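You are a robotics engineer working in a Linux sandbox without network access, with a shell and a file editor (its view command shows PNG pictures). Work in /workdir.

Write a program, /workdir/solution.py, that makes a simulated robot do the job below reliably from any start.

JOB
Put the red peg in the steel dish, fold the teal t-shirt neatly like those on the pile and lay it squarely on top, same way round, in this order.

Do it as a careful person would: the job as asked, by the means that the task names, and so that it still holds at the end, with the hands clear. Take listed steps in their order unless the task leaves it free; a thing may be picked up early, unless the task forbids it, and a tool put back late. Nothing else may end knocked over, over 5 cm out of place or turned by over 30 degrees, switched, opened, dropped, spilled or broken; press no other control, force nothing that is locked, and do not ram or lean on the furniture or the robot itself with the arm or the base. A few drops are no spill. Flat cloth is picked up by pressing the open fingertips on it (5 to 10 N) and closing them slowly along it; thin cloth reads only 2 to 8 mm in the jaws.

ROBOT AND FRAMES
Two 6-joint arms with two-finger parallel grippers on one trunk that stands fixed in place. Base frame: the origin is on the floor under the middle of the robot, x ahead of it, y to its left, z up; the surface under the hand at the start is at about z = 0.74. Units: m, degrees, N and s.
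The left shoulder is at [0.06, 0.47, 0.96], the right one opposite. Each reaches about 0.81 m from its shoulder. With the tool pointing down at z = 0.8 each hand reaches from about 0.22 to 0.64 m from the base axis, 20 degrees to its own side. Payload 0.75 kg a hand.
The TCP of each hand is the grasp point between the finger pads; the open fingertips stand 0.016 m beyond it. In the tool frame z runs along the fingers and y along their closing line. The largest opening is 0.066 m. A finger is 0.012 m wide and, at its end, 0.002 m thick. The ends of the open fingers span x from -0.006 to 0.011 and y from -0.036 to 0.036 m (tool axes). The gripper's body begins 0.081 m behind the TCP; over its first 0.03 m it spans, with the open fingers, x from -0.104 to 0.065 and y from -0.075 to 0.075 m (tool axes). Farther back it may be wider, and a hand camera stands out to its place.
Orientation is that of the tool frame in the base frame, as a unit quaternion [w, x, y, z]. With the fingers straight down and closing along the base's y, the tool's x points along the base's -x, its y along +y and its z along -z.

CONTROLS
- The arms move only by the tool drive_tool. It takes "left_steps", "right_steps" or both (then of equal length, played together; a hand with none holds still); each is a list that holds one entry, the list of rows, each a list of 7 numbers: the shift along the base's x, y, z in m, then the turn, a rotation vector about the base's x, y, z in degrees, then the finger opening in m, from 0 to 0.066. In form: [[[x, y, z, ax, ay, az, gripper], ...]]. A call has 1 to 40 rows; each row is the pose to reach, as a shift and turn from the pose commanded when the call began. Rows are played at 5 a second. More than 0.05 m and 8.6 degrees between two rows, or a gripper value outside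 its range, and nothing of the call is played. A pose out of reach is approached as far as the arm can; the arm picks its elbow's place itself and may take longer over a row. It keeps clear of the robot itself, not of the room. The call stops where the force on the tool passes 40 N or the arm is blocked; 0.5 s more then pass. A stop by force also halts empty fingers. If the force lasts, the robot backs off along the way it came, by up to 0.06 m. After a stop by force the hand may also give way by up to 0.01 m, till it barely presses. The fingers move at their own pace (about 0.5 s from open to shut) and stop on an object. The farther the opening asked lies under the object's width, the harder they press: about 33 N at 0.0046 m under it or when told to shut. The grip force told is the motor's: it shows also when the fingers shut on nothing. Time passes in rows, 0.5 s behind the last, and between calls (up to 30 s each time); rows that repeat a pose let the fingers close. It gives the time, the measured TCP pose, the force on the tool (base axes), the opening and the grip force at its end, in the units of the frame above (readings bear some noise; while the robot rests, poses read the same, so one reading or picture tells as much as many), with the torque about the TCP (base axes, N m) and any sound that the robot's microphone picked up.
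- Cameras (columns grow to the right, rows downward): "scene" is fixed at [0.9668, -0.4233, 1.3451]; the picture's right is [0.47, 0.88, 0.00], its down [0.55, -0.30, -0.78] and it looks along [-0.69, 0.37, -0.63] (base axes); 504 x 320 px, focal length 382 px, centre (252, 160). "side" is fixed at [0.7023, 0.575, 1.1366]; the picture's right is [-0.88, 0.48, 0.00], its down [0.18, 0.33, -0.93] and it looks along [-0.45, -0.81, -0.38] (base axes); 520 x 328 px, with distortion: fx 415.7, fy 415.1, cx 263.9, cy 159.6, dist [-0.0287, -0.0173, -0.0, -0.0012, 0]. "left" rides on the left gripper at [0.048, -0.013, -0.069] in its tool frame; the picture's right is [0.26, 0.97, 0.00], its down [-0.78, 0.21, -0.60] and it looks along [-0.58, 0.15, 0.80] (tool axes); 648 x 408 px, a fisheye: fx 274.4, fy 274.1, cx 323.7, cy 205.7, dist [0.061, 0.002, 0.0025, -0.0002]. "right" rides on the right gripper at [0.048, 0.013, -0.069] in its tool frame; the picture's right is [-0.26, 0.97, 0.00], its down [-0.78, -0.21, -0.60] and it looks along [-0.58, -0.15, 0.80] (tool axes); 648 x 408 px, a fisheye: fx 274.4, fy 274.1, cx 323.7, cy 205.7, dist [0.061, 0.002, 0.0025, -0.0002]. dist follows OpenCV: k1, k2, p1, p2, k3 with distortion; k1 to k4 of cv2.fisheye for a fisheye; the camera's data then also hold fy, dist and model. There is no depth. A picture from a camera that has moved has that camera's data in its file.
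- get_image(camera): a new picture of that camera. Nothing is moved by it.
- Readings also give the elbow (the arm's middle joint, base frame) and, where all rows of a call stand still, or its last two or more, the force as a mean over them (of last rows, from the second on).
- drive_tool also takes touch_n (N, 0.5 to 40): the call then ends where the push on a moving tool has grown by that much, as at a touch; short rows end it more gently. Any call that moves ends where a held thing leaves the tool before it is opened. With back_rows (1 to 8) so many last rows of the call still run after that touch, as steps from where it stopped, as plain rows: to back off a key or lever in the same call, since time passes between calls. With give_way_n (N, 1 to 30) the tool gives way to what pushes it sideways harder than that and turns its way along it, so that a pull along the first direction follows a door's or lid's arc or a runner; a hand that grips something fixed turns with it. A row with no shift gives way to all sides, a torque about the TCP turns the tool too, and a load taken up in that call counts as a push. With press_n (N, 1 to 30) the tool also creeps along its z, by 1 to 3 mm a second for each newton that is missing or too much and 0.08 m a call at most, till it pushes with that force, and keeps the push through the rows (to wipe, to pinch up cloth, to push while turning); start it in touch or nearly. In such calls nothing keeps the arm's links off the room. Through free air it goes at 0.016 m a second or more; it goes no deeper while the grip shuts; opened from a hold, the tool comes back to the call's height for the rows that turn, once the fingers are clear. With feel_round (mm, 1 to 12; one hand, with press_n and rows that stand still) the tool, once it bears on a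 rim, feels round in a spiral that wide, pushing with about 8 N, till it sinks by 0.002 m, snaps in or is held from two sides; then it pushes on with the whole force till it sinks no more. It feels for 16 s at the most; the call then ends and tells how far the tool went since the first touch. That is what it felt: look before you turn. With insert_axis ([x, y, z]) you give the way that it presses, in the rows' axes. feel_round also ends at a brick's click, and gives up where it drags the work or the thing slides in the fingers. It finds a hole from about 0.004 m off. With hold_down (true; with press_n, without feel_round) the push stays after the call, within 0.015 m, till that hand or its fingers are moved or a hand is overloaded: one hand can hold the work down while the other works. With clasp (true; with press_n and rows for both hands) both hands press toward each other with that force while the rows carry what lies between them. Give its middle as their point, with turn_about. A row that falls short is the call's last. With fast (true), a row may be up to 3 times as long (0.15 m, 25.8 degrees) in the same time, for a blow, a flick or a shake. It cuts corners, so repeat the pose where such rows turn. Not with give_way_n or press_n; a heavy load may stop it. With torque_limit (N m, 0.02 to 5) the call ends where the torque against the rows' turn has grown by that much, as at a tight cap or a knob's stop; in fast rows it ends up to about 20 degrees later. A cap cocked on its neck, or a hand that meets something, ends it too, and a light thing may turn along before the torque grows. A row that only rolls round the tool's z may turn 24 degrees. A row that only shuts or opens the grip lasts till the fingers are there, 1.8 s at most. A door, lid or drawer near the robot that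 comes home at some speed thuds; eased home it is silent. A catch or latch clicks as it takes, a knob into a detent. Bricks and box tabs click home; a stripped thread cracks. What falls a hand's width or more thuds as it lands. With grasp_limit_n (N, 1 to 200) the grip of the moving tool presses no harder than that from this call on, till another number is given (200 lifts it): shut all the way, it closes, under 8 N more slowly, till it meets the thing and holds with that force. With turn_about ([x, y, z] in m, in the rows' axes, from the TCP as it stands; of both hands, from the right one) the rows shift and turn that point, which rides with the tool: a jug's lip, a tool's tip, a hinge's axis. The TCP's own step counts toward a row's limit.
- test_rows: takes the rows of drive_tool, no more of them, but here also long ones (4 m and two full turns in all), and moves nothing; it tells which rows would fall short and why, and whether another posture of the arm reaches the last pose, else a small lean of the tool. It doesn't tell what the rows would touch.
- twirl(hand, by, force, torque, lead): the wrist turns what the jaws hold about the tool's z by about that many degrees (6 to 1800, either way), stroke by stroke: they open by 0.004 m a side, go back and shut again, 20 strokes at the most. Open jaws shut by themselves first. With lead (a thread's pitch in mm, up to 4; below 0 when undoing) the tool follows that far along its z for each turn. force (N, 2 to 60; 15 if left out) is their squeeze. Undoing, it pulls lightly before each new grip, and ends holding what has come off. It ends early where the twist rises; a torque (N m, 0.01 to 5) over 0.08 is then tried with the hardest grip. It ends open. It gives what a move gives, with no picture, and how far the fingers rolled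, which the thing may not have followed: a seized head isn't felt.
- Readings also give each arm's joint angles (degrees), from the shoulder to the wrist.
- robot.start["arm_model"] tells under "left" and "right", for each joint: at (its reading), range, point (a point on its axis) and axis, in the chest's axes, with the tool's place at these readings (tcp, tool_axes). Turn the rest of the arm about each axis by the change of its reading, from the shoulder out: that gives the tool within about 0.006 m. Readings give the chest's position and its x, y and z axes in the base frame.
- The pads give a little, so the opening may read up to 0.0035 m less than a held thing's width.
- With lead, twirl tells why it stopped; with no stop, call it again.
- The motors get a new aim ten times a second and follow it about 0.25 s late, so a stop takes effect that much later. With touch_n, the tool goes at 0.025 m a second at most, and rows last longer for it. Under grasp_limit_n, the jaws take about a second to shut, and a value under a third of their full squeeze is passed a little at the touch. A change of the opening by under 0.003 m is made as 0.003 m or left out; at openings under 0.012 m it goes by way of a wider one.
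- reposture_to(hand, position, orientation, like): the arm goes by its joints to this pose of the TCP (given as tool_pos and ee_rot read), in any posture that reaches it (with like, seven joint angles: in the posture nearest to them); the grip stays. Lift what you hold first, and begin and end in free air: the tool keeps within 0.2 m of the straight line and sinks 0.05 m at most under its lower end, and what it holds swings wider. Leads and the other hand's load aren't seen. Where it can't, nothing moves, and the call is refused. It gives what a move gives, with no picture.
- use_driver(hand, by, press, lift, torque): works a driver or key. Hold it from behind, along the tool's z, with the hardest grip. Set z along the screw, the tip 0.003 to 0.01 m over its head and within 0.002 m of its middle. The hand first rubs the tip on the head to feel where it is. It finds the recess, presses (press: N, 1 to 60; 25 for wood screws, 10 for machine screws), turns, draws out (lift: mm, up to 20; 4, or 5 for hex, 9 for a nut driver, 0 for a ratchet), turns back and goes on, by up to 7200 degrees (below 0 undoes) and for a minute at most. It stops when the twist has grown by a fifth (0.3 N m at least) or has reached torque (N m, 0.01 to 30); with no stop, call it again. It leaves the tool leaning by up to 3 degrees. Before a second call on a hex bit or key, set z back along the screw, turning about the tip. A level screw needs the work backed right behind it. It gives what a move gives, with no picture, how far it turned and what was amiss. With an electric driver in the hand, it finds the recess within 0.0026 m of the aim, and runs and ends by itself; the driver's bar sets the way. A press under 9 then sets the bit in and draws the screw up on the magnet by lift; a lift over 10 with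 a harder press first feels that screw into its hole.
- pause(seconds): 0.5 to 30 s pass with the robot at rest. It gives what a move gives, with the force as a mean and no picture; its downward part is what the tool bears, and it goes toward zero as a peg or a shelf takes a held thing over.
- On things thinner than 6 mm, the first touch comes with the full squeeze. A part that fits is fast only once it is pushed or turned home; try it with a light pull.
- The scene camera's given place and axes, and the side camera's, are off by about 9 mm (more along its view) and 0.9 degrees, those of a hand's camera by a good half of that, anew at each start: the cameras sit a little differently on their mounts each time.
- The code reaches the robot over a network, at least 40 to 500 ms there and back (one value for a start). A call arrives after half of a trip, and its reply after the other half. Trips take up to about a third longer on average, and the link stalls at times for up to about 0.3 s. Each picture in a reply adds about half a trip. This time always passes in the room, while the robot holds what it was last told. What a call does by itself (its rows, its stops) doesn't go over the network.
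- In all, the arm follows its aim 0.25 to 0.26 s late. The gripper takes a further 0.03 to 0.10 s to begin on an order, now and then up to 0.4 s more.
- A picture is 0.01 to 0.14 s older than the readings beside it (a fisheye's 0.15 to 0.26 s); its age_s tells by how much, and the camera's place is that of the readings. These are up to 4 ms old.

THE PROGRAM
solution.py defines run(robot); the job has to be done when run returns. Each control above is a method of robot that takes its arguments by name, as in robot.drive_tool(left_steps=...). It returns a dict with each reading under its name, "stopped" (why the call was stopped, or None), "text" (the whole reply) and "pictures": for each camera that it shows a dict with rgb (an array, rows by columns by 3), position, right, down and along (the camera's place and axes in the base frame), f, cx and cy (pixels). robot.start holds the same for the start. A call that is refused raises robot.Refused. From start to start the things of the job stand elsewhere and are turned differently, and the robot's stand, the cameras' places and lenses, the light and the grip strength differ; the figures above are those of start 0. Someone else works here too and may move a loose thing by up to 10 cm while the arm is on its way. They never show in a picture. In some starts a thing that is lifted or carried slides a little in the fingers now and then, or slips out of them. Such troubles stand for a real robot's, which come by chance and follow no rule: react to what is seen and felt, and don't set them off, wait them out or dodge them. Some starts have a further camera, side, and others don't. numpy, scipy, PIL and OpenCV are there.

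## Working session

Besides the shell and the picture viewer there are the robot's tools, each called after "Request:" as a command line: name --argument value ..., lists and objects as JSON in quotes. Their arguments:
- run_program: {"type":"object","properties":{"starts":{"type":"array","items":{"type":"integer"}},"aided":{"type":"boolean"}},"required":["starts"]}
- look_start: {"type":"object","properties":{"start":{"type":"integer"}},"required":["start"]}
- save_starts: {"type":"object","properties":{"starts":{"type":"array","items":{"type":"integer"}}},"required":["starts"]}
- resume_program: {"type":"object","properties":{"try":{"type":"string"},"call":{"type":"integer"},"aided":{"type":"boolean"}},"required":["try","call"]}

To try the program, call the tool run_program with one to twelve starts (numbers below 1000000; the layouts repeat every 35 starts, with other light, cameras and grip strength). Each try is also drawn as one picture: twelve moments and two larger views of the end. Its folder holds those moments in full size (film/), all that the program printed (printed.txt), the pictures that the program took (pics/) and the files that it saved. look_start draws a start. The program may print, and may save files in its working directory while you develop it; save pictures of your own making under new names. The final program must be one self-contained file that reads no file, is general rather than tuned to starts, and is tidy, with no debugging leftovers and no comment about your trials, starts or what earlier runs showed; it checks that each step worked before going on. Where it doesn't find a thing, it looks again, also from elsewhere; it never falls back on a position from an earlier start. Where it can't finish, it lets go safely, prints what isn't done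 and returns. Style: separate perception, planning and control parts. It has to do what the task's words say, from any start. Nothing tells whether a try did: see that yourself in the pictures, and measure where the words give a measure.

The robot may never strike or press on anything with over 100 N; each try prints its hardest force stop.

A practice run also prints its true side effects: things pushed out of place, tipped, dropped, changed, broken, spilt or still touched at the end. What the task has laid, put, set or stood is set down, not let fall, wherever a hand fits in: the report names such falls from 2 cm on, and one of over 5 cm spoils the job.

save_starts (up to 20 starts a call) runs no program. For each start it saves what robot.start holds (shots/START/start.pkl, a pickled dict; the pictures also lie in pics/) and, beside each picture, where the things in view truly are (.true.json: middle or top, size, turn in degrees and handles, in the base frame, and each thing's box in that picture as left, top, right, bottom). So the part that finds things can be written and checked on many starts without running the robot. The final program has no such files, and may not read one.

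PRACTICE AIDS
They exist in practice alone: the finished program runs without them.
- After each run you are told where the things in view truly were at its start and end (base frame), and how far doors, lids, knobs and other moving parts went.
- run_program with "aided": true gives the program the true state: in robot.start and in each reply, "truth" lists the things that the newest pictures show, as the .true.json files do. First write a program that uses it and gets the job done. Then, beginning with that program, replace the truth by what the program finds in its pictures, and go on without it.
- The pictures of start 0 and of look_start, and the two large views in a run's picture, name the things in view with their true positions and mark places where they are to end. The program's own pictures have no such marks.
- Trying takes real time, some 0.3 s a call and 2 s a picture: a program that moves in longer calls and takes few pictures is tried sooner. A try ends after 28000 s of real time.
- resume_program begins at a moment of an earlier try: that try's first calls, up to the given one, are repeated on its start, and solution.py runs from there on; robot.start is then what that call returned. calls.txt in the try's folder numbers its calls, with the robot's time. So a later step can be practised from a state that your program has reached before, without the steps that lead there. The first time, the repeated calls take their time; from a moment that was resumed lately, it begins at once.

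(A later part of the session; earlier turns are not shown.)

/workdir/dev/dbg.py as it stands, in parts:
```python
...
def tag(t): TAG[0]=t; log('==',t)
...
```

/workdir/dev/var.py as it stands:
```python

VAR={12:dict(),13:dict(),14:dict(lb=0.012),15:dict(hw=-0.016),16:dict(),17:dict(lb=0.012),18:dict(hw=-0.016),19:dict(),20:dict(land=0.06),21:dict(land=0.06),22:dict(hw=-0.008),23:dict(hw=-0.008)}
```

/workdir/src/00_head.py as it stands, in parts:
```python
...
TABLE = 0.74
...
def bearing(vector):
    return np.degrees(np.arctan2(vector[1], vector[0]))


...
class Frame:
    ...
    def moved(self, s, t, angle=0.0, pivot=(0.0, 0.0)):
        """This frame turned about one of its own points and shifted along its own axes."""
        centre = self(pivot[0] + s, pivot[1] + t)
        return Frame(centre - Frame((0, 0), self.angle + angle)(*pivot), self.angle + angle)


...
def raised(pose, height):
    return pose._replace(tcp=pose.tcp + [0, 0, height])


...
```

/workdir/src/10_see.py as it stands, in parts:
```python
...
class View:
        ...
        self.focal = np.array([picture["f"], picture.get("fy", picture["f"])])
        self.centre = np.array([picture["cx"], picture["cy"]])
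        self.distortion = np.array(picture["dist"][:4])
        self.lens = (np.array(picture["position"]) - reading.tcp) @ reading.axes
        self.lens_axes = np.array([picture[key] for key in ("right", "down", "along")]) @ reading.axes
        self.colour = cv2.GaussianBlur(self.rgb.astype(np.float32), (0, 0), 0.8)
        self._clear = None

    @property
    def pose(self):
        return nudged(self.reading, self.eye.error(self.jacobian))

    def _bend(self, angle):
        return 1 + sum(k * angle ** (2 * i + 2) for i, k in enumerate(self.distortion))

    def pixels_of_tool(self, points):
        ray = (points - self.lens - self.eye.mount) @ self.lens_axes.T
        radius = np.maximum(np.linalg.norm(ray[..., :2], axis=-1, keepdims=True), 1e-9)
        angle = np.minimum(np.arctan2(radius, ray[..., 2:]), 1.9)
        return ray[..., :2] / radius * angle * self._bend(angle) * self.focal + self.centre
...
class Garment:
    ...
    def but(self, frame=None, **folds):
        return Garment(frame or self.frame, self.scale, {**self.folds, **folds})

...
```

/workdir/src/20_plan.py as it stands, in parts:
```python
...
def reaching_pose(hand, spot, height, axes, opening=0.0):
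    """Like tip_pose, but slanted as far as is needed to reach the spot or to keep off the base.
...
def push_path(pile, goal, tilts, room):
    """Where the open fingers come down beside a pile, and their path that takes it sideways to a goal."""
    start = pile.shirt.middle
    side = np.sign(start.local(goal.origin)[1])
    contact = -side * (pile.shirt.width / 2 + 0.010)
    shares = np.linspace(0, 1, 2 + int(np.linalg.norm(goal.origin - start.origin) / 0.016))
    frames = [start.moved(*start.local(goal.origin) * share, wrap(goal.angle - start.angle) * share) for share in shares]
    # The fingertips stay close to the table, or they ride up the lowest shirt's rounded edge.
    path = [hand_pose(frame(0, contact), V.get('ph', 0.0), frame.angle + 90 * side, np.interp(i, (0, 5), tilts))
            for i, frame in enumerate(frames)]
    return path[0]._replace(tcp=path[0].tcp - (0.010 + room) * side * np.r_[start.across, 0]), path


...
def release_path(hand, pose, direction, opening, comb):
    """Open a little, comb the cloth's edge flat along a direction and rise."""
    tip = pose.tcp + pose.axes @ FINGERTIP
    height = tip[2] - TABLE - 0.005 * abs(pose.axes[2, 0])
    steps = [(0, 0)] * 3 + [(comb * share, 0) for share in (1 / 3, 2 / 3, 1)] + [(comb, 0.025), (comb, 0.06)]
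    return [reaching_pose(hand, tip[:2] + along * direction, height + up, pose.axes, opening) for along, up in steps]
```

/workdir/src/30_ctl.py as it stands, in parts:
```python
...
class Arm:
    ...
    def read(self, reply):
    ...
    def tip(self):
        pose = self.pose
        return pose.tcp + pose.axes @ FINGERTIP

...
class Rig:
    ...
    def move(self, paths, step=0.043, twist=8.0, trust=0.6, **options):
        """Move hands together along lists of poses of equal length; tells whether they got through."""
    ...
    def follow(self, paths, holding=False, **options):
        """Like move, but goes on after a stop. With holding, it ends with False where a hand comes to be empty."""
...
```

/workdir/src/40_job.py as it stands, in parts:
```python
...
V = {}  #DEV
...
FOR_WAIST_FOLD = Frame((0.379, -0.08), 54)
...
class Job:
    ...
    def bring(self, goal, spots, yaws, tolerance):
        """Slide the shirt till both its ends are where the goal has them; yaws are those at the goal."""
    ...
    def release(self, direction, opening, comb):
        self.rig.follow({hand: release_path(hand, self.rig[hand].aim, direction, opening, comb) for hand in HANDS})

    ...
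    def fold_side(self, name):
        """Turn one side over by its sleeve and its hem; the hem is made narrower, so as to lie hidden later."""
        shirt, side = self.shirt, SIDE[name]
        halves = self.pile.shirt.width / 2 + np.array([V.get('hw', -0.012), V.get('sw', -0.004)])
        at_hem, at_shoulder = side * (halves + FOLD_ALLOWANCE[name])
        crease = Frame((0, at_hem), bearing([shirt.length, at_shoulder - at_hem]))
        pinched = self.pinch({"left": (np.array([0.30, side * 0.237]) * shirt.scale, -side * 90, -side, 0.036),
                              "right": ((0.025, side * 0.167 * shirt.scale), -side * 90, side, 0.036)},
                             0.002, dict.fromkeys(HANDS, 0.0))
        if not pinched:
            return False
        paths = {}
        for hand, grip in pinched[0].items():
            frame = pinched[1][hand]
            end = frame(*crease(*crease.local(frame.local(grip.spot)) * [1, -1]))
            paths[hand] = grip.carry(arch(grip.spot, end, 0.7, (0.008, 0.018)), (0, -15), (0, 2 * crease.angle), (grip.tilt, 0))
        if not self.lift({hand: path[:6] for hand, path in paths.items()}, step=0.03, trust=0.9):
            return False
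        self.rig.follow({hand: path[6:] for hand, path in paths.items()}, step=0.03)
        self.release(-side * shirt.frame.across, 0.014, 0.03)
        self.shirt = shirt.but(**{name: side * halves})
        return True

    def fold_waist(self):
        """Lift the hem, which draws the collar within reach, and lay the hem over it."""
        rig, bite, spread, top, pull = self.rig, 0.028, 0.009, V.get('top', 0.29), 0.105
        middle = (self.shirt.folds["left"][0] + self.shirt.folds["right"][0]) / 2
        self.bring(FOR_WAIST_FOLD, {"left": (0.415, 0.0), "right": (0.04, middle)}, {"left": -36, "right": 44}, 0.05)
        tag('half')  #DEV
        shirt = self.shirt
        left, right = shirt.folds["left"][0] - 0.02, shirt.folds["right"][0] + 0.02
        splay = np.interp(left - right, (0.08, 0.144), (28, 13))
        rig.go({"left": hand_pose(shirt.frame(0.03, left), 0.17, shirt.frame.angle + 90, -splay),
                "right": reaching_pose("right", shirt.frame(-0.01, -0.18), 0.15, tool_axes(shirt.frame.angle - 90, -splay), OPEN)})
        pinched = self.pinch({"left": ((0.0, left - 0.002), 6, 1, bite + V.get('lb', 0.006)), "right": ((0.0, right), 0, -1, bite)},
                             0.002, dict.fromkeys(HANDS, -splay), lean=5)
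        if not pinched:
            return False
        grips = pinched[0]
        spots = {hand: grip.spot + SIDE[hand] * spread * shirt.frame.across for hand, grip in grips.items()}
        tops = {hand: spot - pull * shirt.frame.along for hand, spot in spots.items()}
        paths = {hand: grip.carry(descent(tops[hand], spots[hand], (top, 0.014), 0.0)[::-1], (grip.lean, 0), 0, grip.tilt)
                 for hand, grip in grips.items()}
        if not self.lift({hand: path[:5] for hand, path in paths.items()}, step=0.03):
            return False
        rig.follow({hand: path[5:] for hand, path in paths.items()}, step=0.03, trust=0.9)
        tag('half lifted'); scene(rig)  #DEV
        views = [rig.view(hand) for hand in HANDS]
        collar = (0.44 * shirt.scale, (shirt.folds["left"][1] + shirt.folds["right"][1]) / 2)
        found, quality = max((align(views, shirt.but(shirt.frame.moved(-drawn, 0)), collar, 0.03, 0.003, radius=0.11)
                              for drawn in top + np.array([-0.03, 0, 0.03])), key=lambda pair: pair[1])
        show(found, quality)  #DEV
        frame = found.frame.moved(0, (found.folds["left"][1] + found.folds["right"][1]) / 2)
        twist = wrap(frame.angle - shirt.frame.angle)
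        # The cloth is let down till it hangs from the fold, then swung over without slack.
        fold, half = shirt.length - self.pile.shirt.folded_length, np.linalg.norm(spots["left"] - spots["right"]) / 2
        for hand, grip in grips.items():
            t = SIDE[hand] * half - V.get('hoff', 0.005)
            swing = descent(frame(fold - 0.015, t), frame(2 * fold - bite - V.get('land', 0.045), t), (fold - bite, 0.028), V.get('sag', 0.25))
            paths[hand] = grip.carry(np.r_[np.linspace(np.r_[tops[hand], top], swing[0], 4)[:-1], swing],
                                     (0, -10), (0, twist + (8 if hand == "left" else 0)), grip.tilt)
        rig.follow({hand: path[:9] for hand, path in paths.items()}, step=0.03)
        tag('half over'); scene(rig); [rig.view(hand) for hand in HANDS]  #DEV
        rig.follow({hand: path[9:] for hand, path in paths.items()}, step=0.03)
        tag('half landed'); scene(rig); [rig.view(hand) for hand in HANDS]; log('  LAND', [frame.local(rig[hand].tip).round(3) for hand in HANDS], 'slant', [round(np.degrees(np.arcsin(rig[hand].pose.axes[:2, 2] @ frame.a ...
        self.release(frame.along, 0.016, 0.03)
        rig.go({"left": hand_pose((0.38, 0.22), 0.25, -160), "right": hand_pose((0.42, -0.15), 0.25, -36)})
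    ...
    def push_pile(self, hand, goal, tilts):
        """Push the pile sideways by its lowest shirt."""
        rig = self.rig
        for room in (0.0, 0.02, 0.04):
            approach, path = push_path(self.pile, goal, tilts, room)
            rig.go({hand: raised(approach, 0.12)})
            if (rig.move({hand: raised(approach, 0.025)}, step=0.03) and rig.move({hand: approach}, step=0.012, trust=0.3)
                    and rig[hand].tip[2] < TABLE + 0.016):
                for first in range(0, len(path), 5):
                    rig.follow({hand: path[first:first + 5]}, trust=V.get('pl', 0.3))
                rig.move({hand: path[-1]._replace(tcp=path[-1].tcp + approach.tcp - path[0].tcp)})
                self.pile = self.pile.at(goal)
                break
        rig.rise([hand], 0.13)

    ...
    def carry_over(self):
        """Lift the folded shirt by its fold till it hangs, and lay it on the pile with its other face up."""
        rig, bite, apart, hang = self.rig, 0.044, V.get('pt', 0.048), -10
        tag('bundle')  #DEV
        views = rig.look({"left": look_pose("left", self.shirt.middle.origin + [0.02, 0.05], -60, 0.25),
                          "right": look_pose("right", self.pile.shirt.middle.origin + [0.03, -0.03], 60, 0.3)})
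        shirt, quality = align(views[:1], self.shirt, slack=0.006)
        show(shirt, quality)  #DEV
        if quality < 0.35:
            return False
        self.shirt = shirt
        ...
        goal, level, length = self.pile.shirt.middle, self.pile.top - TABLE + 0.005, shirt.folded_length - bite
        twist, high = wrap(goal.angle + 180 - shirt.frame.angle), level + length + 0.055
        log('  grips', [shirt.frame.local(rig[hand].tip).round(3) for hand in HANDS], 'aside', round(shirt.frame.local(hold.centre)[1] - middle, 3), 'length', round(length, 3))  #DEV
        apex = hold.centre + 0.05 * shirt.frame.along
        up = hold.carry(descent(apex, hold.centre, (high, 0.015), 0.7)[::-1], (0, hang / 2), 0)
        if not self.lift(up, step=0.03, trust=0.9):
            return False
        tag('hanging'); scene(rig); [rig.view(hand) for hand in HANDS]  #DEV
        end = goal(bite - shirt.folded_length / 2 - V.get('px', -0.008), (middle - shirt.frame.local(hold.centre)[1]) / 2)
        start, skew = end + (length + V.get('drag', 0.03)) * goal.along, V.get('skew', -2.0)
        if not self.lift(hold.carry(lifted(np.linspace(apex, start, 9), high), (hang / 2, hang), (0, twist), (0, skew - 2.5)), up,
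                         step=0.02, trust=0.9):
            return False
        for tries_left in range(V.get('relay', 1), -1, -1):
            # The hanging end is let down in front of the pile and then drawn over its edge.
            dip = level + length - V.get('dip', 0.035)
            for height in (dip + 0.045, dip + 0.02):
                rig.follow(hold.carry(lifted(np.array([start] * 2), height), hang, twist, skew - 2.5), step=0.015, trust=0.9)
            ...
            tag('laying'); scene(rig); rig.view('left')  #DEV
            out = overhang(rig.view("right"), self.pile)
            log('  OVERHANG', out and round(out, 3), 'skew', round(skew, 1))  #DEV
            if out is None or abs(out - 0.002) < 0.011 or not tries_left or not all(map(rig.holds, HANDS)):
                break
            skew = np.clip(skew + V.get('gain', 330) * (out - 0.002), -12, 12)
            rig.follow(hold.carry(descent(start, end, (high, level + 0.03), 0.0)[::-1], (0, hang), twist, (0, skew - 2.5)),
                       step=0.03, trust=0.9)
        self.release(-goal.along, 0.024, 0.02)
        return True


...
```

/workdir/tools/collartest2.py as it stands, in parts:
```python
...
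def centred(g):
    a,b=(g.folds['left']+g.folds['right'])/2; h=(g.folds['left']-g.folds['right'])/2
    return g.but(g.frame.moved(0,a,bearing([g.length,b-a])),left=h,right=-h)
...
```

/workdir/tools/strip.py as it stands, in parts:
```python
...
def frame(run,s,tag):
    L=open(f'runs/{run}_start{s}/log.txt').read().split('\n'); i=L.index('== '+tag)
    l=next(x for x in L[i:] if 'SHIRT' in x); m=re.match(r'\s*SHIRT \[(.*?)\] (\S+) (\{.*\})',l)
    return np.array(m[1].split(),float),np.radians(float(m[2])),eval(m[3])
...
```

```bash
cd /workdir && cp -r src src_old24 && python3 - <<'EOF'
import re
def sub(f,a,b):
    t=open(f).read(); assert t.count(a)==1,(f,a,t.count(a)); open(f,'w').write(t.replace(a,b))
sub('src/10_see.py','''    @property
    def width(self):
        return np.mean(self.folds["left"] - self.folds["right"])
''','''    def centred(self):
        """This strip with its frame on the line midway between its side folds."""
        at_hem, at_shoulder = (self.folds["left"] + self.folds["right"]) / 2
        halves = (self.folds["left"] - self.folds["right"]) / 2
        return self.but(self.frame.moved(0, at_hem, bearing([self.length, at_shoulder - at_hem])), left=halves, right=-halves)

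    @property
    def width(self):
        return np.mean(self.folds["left"] - self.folds["right"])
''')
f='src/40_job.py'
sub(f,'''        rig, bite, spread, top, pull = self.rig, 0.028, 0.009, V.get('top', 0.29), 0.105
        middle = (self.shirt.folds["left"][0] + self.shirt.folds["right"][0]) / 2
        self.bring(FOR_WAIST_FOLD, {"left": (0.415, 0.0), "right": (0.04, middle)}, {"left": -36, "right": 44}, 0.05)
        tag('half')  #DEV
        shirt = self.shirt
''','''        rig, bite, spread, top, pull = self.rig, V.get('hb', 0.033), 0.009, 0.29, 0.105
        self.shirt = self.shirt.centred()
        self.bring(FOR_WAIST_FOLD, {"left": (0.415, 0.0), "right": (0.04, 0.0)}, {"left": -36, "right": 44}, 0.05)
        tag('half')  #DEV
        shirt = self.shirt = self.shirt.centred()
''')
sub(f,"bite + V.get('lb', 0.006))","bite + V.get('lb', 0.007))")
sub(f,'''        collar = (0.44 * shirt.scale, (shirt.folds["left"][1] + shirt.folds["right"][1]) / 2)
''','''        collar = (0.44 * shirt.scale, 0.0)
''')
sub(f,'''        frame = found.frame.moved(0, (found.folds["left"][1] + found.folds["right"][1]) / 2)
''','''        frame = found.centred().frame
''')
sub(f,"V.get('hoff', 0.005)","V.get('hoff', 0.008)")
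sub(f,"V.get('land', 0.045)","V.get('land', 0.05)")
sub(f,"V.get('sag', 0.25)","0.25")
sub(f,"V.get('hw', -0.012), V.get('sw', -0.004)","V.get('hw', -0.014), -0.004")
sub(f,"V.get('px', -0.008)","V.get('px', -0.002)")
sub(f,"V.get('skew', -2.0)","V.get('skew', -1.0)")
sub(f,"self.rig, 0.044, V.get('pt', 0.048), -10","self.rig, V.get('bb', 0.044), V.get('pt', 0.048), -10")
sub(f,"self.release(-goal.along, 0.024, 0.02)","self.release(-goal.along, 0.024, V.get('comb', 0.02))")
sub(f,'''            if (rig.move({hand: raised(approach, 0.025)}, step=0.03) and rig.move({hand: approach}, step=0.012, trust=0.3)
                    and rig[hand].tip[2] < TABLE + 0.016):
                for first in range(0, len(path), 5):
                    rig.follow({hand: path[first:first + 5]}, trust=V.get('pl', 0.3))
''','''            if (rig.move({hand: raised(approach, 0.025)}, step=0.03) and rig.move({hand: approach}, step=0.012, trust=0.0)
                    and rig[hand].tip[2] < TABLE + 0.016):
                # Where the table has stopped the fingers early, the path is raised so that they do not scrape.
                path = [raised(pose, max(rig[hand].pose.tcp[2] - approach.tcp[2], 0)) for pose in path]
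                for first in range(0, len(path), 5):
                    rig.follow({hand: path[first:first + 5]}, trust=0.3)
''')
sub(f,"rig.move({hand: path[-1]._replace(tcp=path[-1].tcp + approach.tcp - path[0].tcp)})","rig.move({hand: path[-1]._replace(tcp=path[-1].tcp + (approach.tcp - path[0].tcp) * [1, 1, 0])})")
sub('src/20_plan.py',"V.get('ph', 0.0)","0.0")
open('dev/var.py','w').write("VAR={24:dict(comb=0.04),25:dict(),26:dict(comb=0.04),27:dict(bb=0.038),28:dict(comb=0.04),29:dict(),30:dict(comb=0.04,bb=0.038),31:dict(),32:dict(comb=0.04),33:dict(bb=0.038),34:dict(comb=0.04,bb=0.038),0:dict(comb=0.04)}\n")
EOF
sed -n 38,80p src/20_plan.py; cat tools/mk.sh; tools/mk.sh dev/var.py; time python3 tools/dry.py 24,25,26,27,28,29,30,31,32,33,34,0
```

```text
def hand_pose(spot, height, yaw, tilt=0.0, lean=0.0, opening=OPEN):
    return tip_pose(spot, height, tool_axes(yaw, tilt, lean), opening)


def reaching_pose(hand, spot, height, axes, opening=0.0):
    """Like tip_pose, but slanted as far as is needed to reach the spot or to keep off the base.

    Where more slant would take the gripper's body down to the table, it stays short of the spot.
    """
    away = heading(bearing(spot - SHOULDERS[hand][:2]))
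    pose = tip_pose(spot, height, axes, opening)
    for _ in range(70):
        if overreach(hand, pose) > 0 and pose.tcp[2] + (GRIPPER_BODY @ pose.axes[2]).min() < TABLE + 0.045:
            spot = spot - 0.002 * away
        elif overreach(hand, pose) > 0:
            axes = turn([away[1], -away[0], 0]) @ axes
        elif meets_base(pose):
            axes = turn([0, 1, 0]) @ axes
        else:
            break
        pose = tip_pose(spot, height, axes, opening)
    return pose


def look_pose(hand, spot, yaw=0.0, height=0.3, opening=OPEN):
    """A pose from which the hand's camera shows the surroundings of a spot."""
    spot = np.array(spot) - 0.05 * height * heading(yaw)
    while overreach(hand, hand_pose(spot, height, yaw, -8)) > 0:
        spot = spot - 0.005 * heading(bearing(spot - SHOULDERS[hand][:2]))
    while meets_base(hand_pose(spot, height, yaw, -8)):
        spot = spot + [0.005, 0]
    return hand_pose(spot, height, yaw, -8, opening=opening)


def wrist_roll(hand, pose):
    """The last joint's angle for a pose with the fingers about straight down."""
    wrist = pose.tcp - HAND_LENGTH * pose.axes[:, 2] - SHOULDERS[hand]
    return wrap(bearing(-pose.axes[:, 0]) - bearing(wrist))


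def free_path(hand, start, end):
#!/bin/bash
cd /workdir; cat src/[0-4]*.py dev/starts.py dev/dbg.py "$@" > solution.py
Done.
start 24 clock 289
   == laying 1   PLATE left [ 0.209 -0.077  0.86 ]
Done.
start 25 clock 286
Done.
start 26 clock 291
   == laying 1   PLATE left [ 0.207 -0.079  0.864]
Done.
start 27 clock 289
Done.
start 28 clock 288
Done.
start 29 clock 289
Done.
start 30 clock 293
   == midlay 3   ROLL left [ 0.248 -0.081  0.871] [ 70.  33.  85.   5.  31. 169.]
   == laying 1   ROLL left [ 0.194 -0.086  0.905] [ 73.  29.  84.  17.  39. 169.]
   == on pile 8   ROLL left [ 0.216 -0.054  0.912] [ 65.  23.  98.  40.  32. 175.]
   == on pile 6   UNREACHABLE left [ 0.22  -0.048  0.914] 0.022 [ 64.  22. 102.  47.  29. 175.]
Done.
start 31 clock 286
Done.
start 32 clock 288
   == laying 1   PLATE left [ 0.207 -0.079  0.864]
Done.
start 33 clock 290
Done.
start 34 clock 290
Done.
start 0 clock 290
   == laying 1   PLATE left [ 0.207 -0.081  0.856]
real	0m45.144s
user	0m42.950s
sys	0m1.236s
```

```bash
cd /workdir && sed -i 's/\[(comb, 0.025), (comb, 0.06)\]/[(comb, 0.025), (comb \/ 2, 0.06)]/' src/20_plan.py && echo "VAR={24:dict(comb=0.038),25:dict(),26:dict(comb=0.038),27:dict(bb=0.038),28:dict(comb=0.038),29:dict(),30:dict(comb=0.038),31:dict(comb=0.03,bb=0.038),32:dict(comb=0.038),33:dict(bb=0.038),34:dict(comb=0.03,bb=0.038),0:dict(comb=0.038)}" > dev/var.py && tools/mk.sh dev/var.py; python3 tools/dry.py 24,25,26,27,28,29,30,31,32,33,34,0 | grep -v Done
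```

```text
start 24 clock 289
start 25 clock 286
start 26 clock 291
   == laying 1   PLATE left [ 0.209 -0.079  0.864]
start 27 clock 289
start 28 clock 288
start 29 clock 289
start 30 clock 288
   == midlay 1   ROLL left [ 0.247 -0.081  0.861] [ 70.  33.  86.   6.  29. 169.]
start 31 clock 287
start 32 clock 288
   == laying 1   PLATE left [ 0.209 -0.079  0.864]
start 33 clock 290
start 34 clock 289
start 0 clock 290
   == laying 2   PLATE left [ 0.208 -0.081  0.864]
```

```bash
cd /workdir && sed -i 's/    steps = \[(0, 0)\] \* 3 + .*/    steps = [(0, 0)] * 3 + [(1 \/ 3, 0), (2 \/ 3, 0), (1, 0), (1, 0.022), (2 \/ 3, 0.04), (1 \/ 3, 0.06)]/; s/tip\[:2\] + along \* direction, height + up, pose.axes, opening) for along, up in steps/tip[:2] + share * comb * direction, height + up, pose.axes, opening) for share, up in steps/' src/20_plan.py && tail -9 src/20_plan.py && tools/mk.sh dev/var.py; python3 tools/dry.py 24,26,30,32,0 | grep -v Done
```

```text
def release_path(hand, pose, direction, opening, comb):
    """Open a little, comb the cloth's edge flat along a direction and rise."""
    tip = pose.tcp + pose.axes @ FINGERTIP
    height = tip[2] - TABLE - 0.005 * abs(pose.axes[2, 0])
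    steps = [(0, 0)] * 3 + [(1 / 3, 0), (2 / 3, 0), (1, 0), (1, 0.022), (2 / 3, 0.04), (1 / 3, 0.06)]
    return [reaching_pose(hand, tip[:2] + share * comb * direction, height + up, pose.axes, opening) for share, up in steps]


start 24 clock 289
start 26 clock 292
   == laying 1   PLATE left [ 0.21  -0.079  0.858]
start 30 clock 288
   == midlay 1   ROLL left [ 0.247 -0.081  0.861] [ 70.  33.  86.   6.  29. 169.]
start 32 clock 289
   == laying 1   PLATE left [ 0.21  -0.079  0.858]
start 0 clock 290
   == laying 1   PLATE left [ 0.208 -0.081  0.862]
```

```bash
cd /workdir && python3 - <<'EOF'
t=open('src/20_plan.py').read()
i=t.index("    steps = [(0, 0)] * 3 + [(1 / 3")
t=t[:i]+'''    path = [pose]
    for share, up in [(0, 0)] * 3 + [(1 / 3, 0), (2 / 3, 0), (1, 0), (1, 0.025), (1, 0.06)]:
        path.append(reaching_pose(hand, tip[:2] + share * comb * direction, height + up, path[-1].axes, opening))
    return path[1:]


'''
open('src/20_plan.py','w').write(t)
EOF
tools/mk.sh dev/var.py; python3 tools/dry.py 24,25,26,27,28,29,30,31,32,33,34,0 | grep -v Done
```

```text
start 24 clock 289
start 25 clock 286
start 26 clock 291
start 27 clock 289
start 28 clock 287
start 29 clock 289
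start 30 clock 292
   == midlay 1   ROLL left [ 0.247 -0.081  0.861] [ 70.  33.  86.   6.  29. 169.]
   == on pile 11   ROLL left [ 0.236 -0.041  0.918] [ 56.  27.  99.  66.  48. 175.]
   == on pile 9   UNREACHABLE left [ 0.24  -0.035  0.919] 0.033 [ 55.  25. 104.  71.  45. 175.]
start 31 clock 286
start 32 clock 288
start 33 clock 290
start 34 clock 289
start 0 clock 294
   == on pile 12   ROLL left [ 0.242 -0.031  0.919] [ 55.  25. 103.  68.  44. 175.]
   == on pile 10   UNREACHABLE left [ 0.246 -0.025  0.92 ] 0.037 [ 55.  23. 108.  74.  41. 175.]
```

```bash
cd /workdir && python3 - <<'EOF'
t=open('src/20_plan.py').read()
t=t.replace("(1, 0.025), (1, 0.06)]:","(1, 0.025), (1, 0.045)]:").replace("    return path[1:]\n","    return path[1:] + [raised(path[1], 0.06)]\n")
open('src/20_plan.py','w').write(t)
EOF
tail -12 src/20_plan.py; tools/mk.sh dev/var.py; python3 tools/dry.py 24,25,26,27,28,29,30,31,32,33,34,0 | grep -v Done
```

```text
def release_path(hand, pose, direction, opening, comb):
    """Open a little, comb the cloth's edge flat along a direction and rise."""
    tip = pose.tcp + pose.axes @ FINGERTIP
    height = tip[2] - TABLE - 0.005 * abs(pose.axes[2, 0])
    path = [pose]
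    for share, up in [(0, 0)] * 3 + [(1 / 3, 0), (2 / 3, 0), (1, 0), (1, 0.025), (1, 0.045)]:
        path.append(reaching_pose(hand, tip[:2] + share * comb * direction, height + up, path[-1].axes, opening))
    return path[1:] + [raised(path[1], 0.06)]


start 24 clock 290
start 25 clock 287
start 26 clock 292
start 27 clock 290
start 28 clock 288
start 29 clock 290
start 30 clock 289
   == midlay 1   ROLL left [ 0.247 -0.081  0.861] [ 70.  33.  86.   6.  29. 169.]
start 31 clock 288
start 32 clock 289
start 33 clock 291
start 34 clock 290
start 0 clock 290
```

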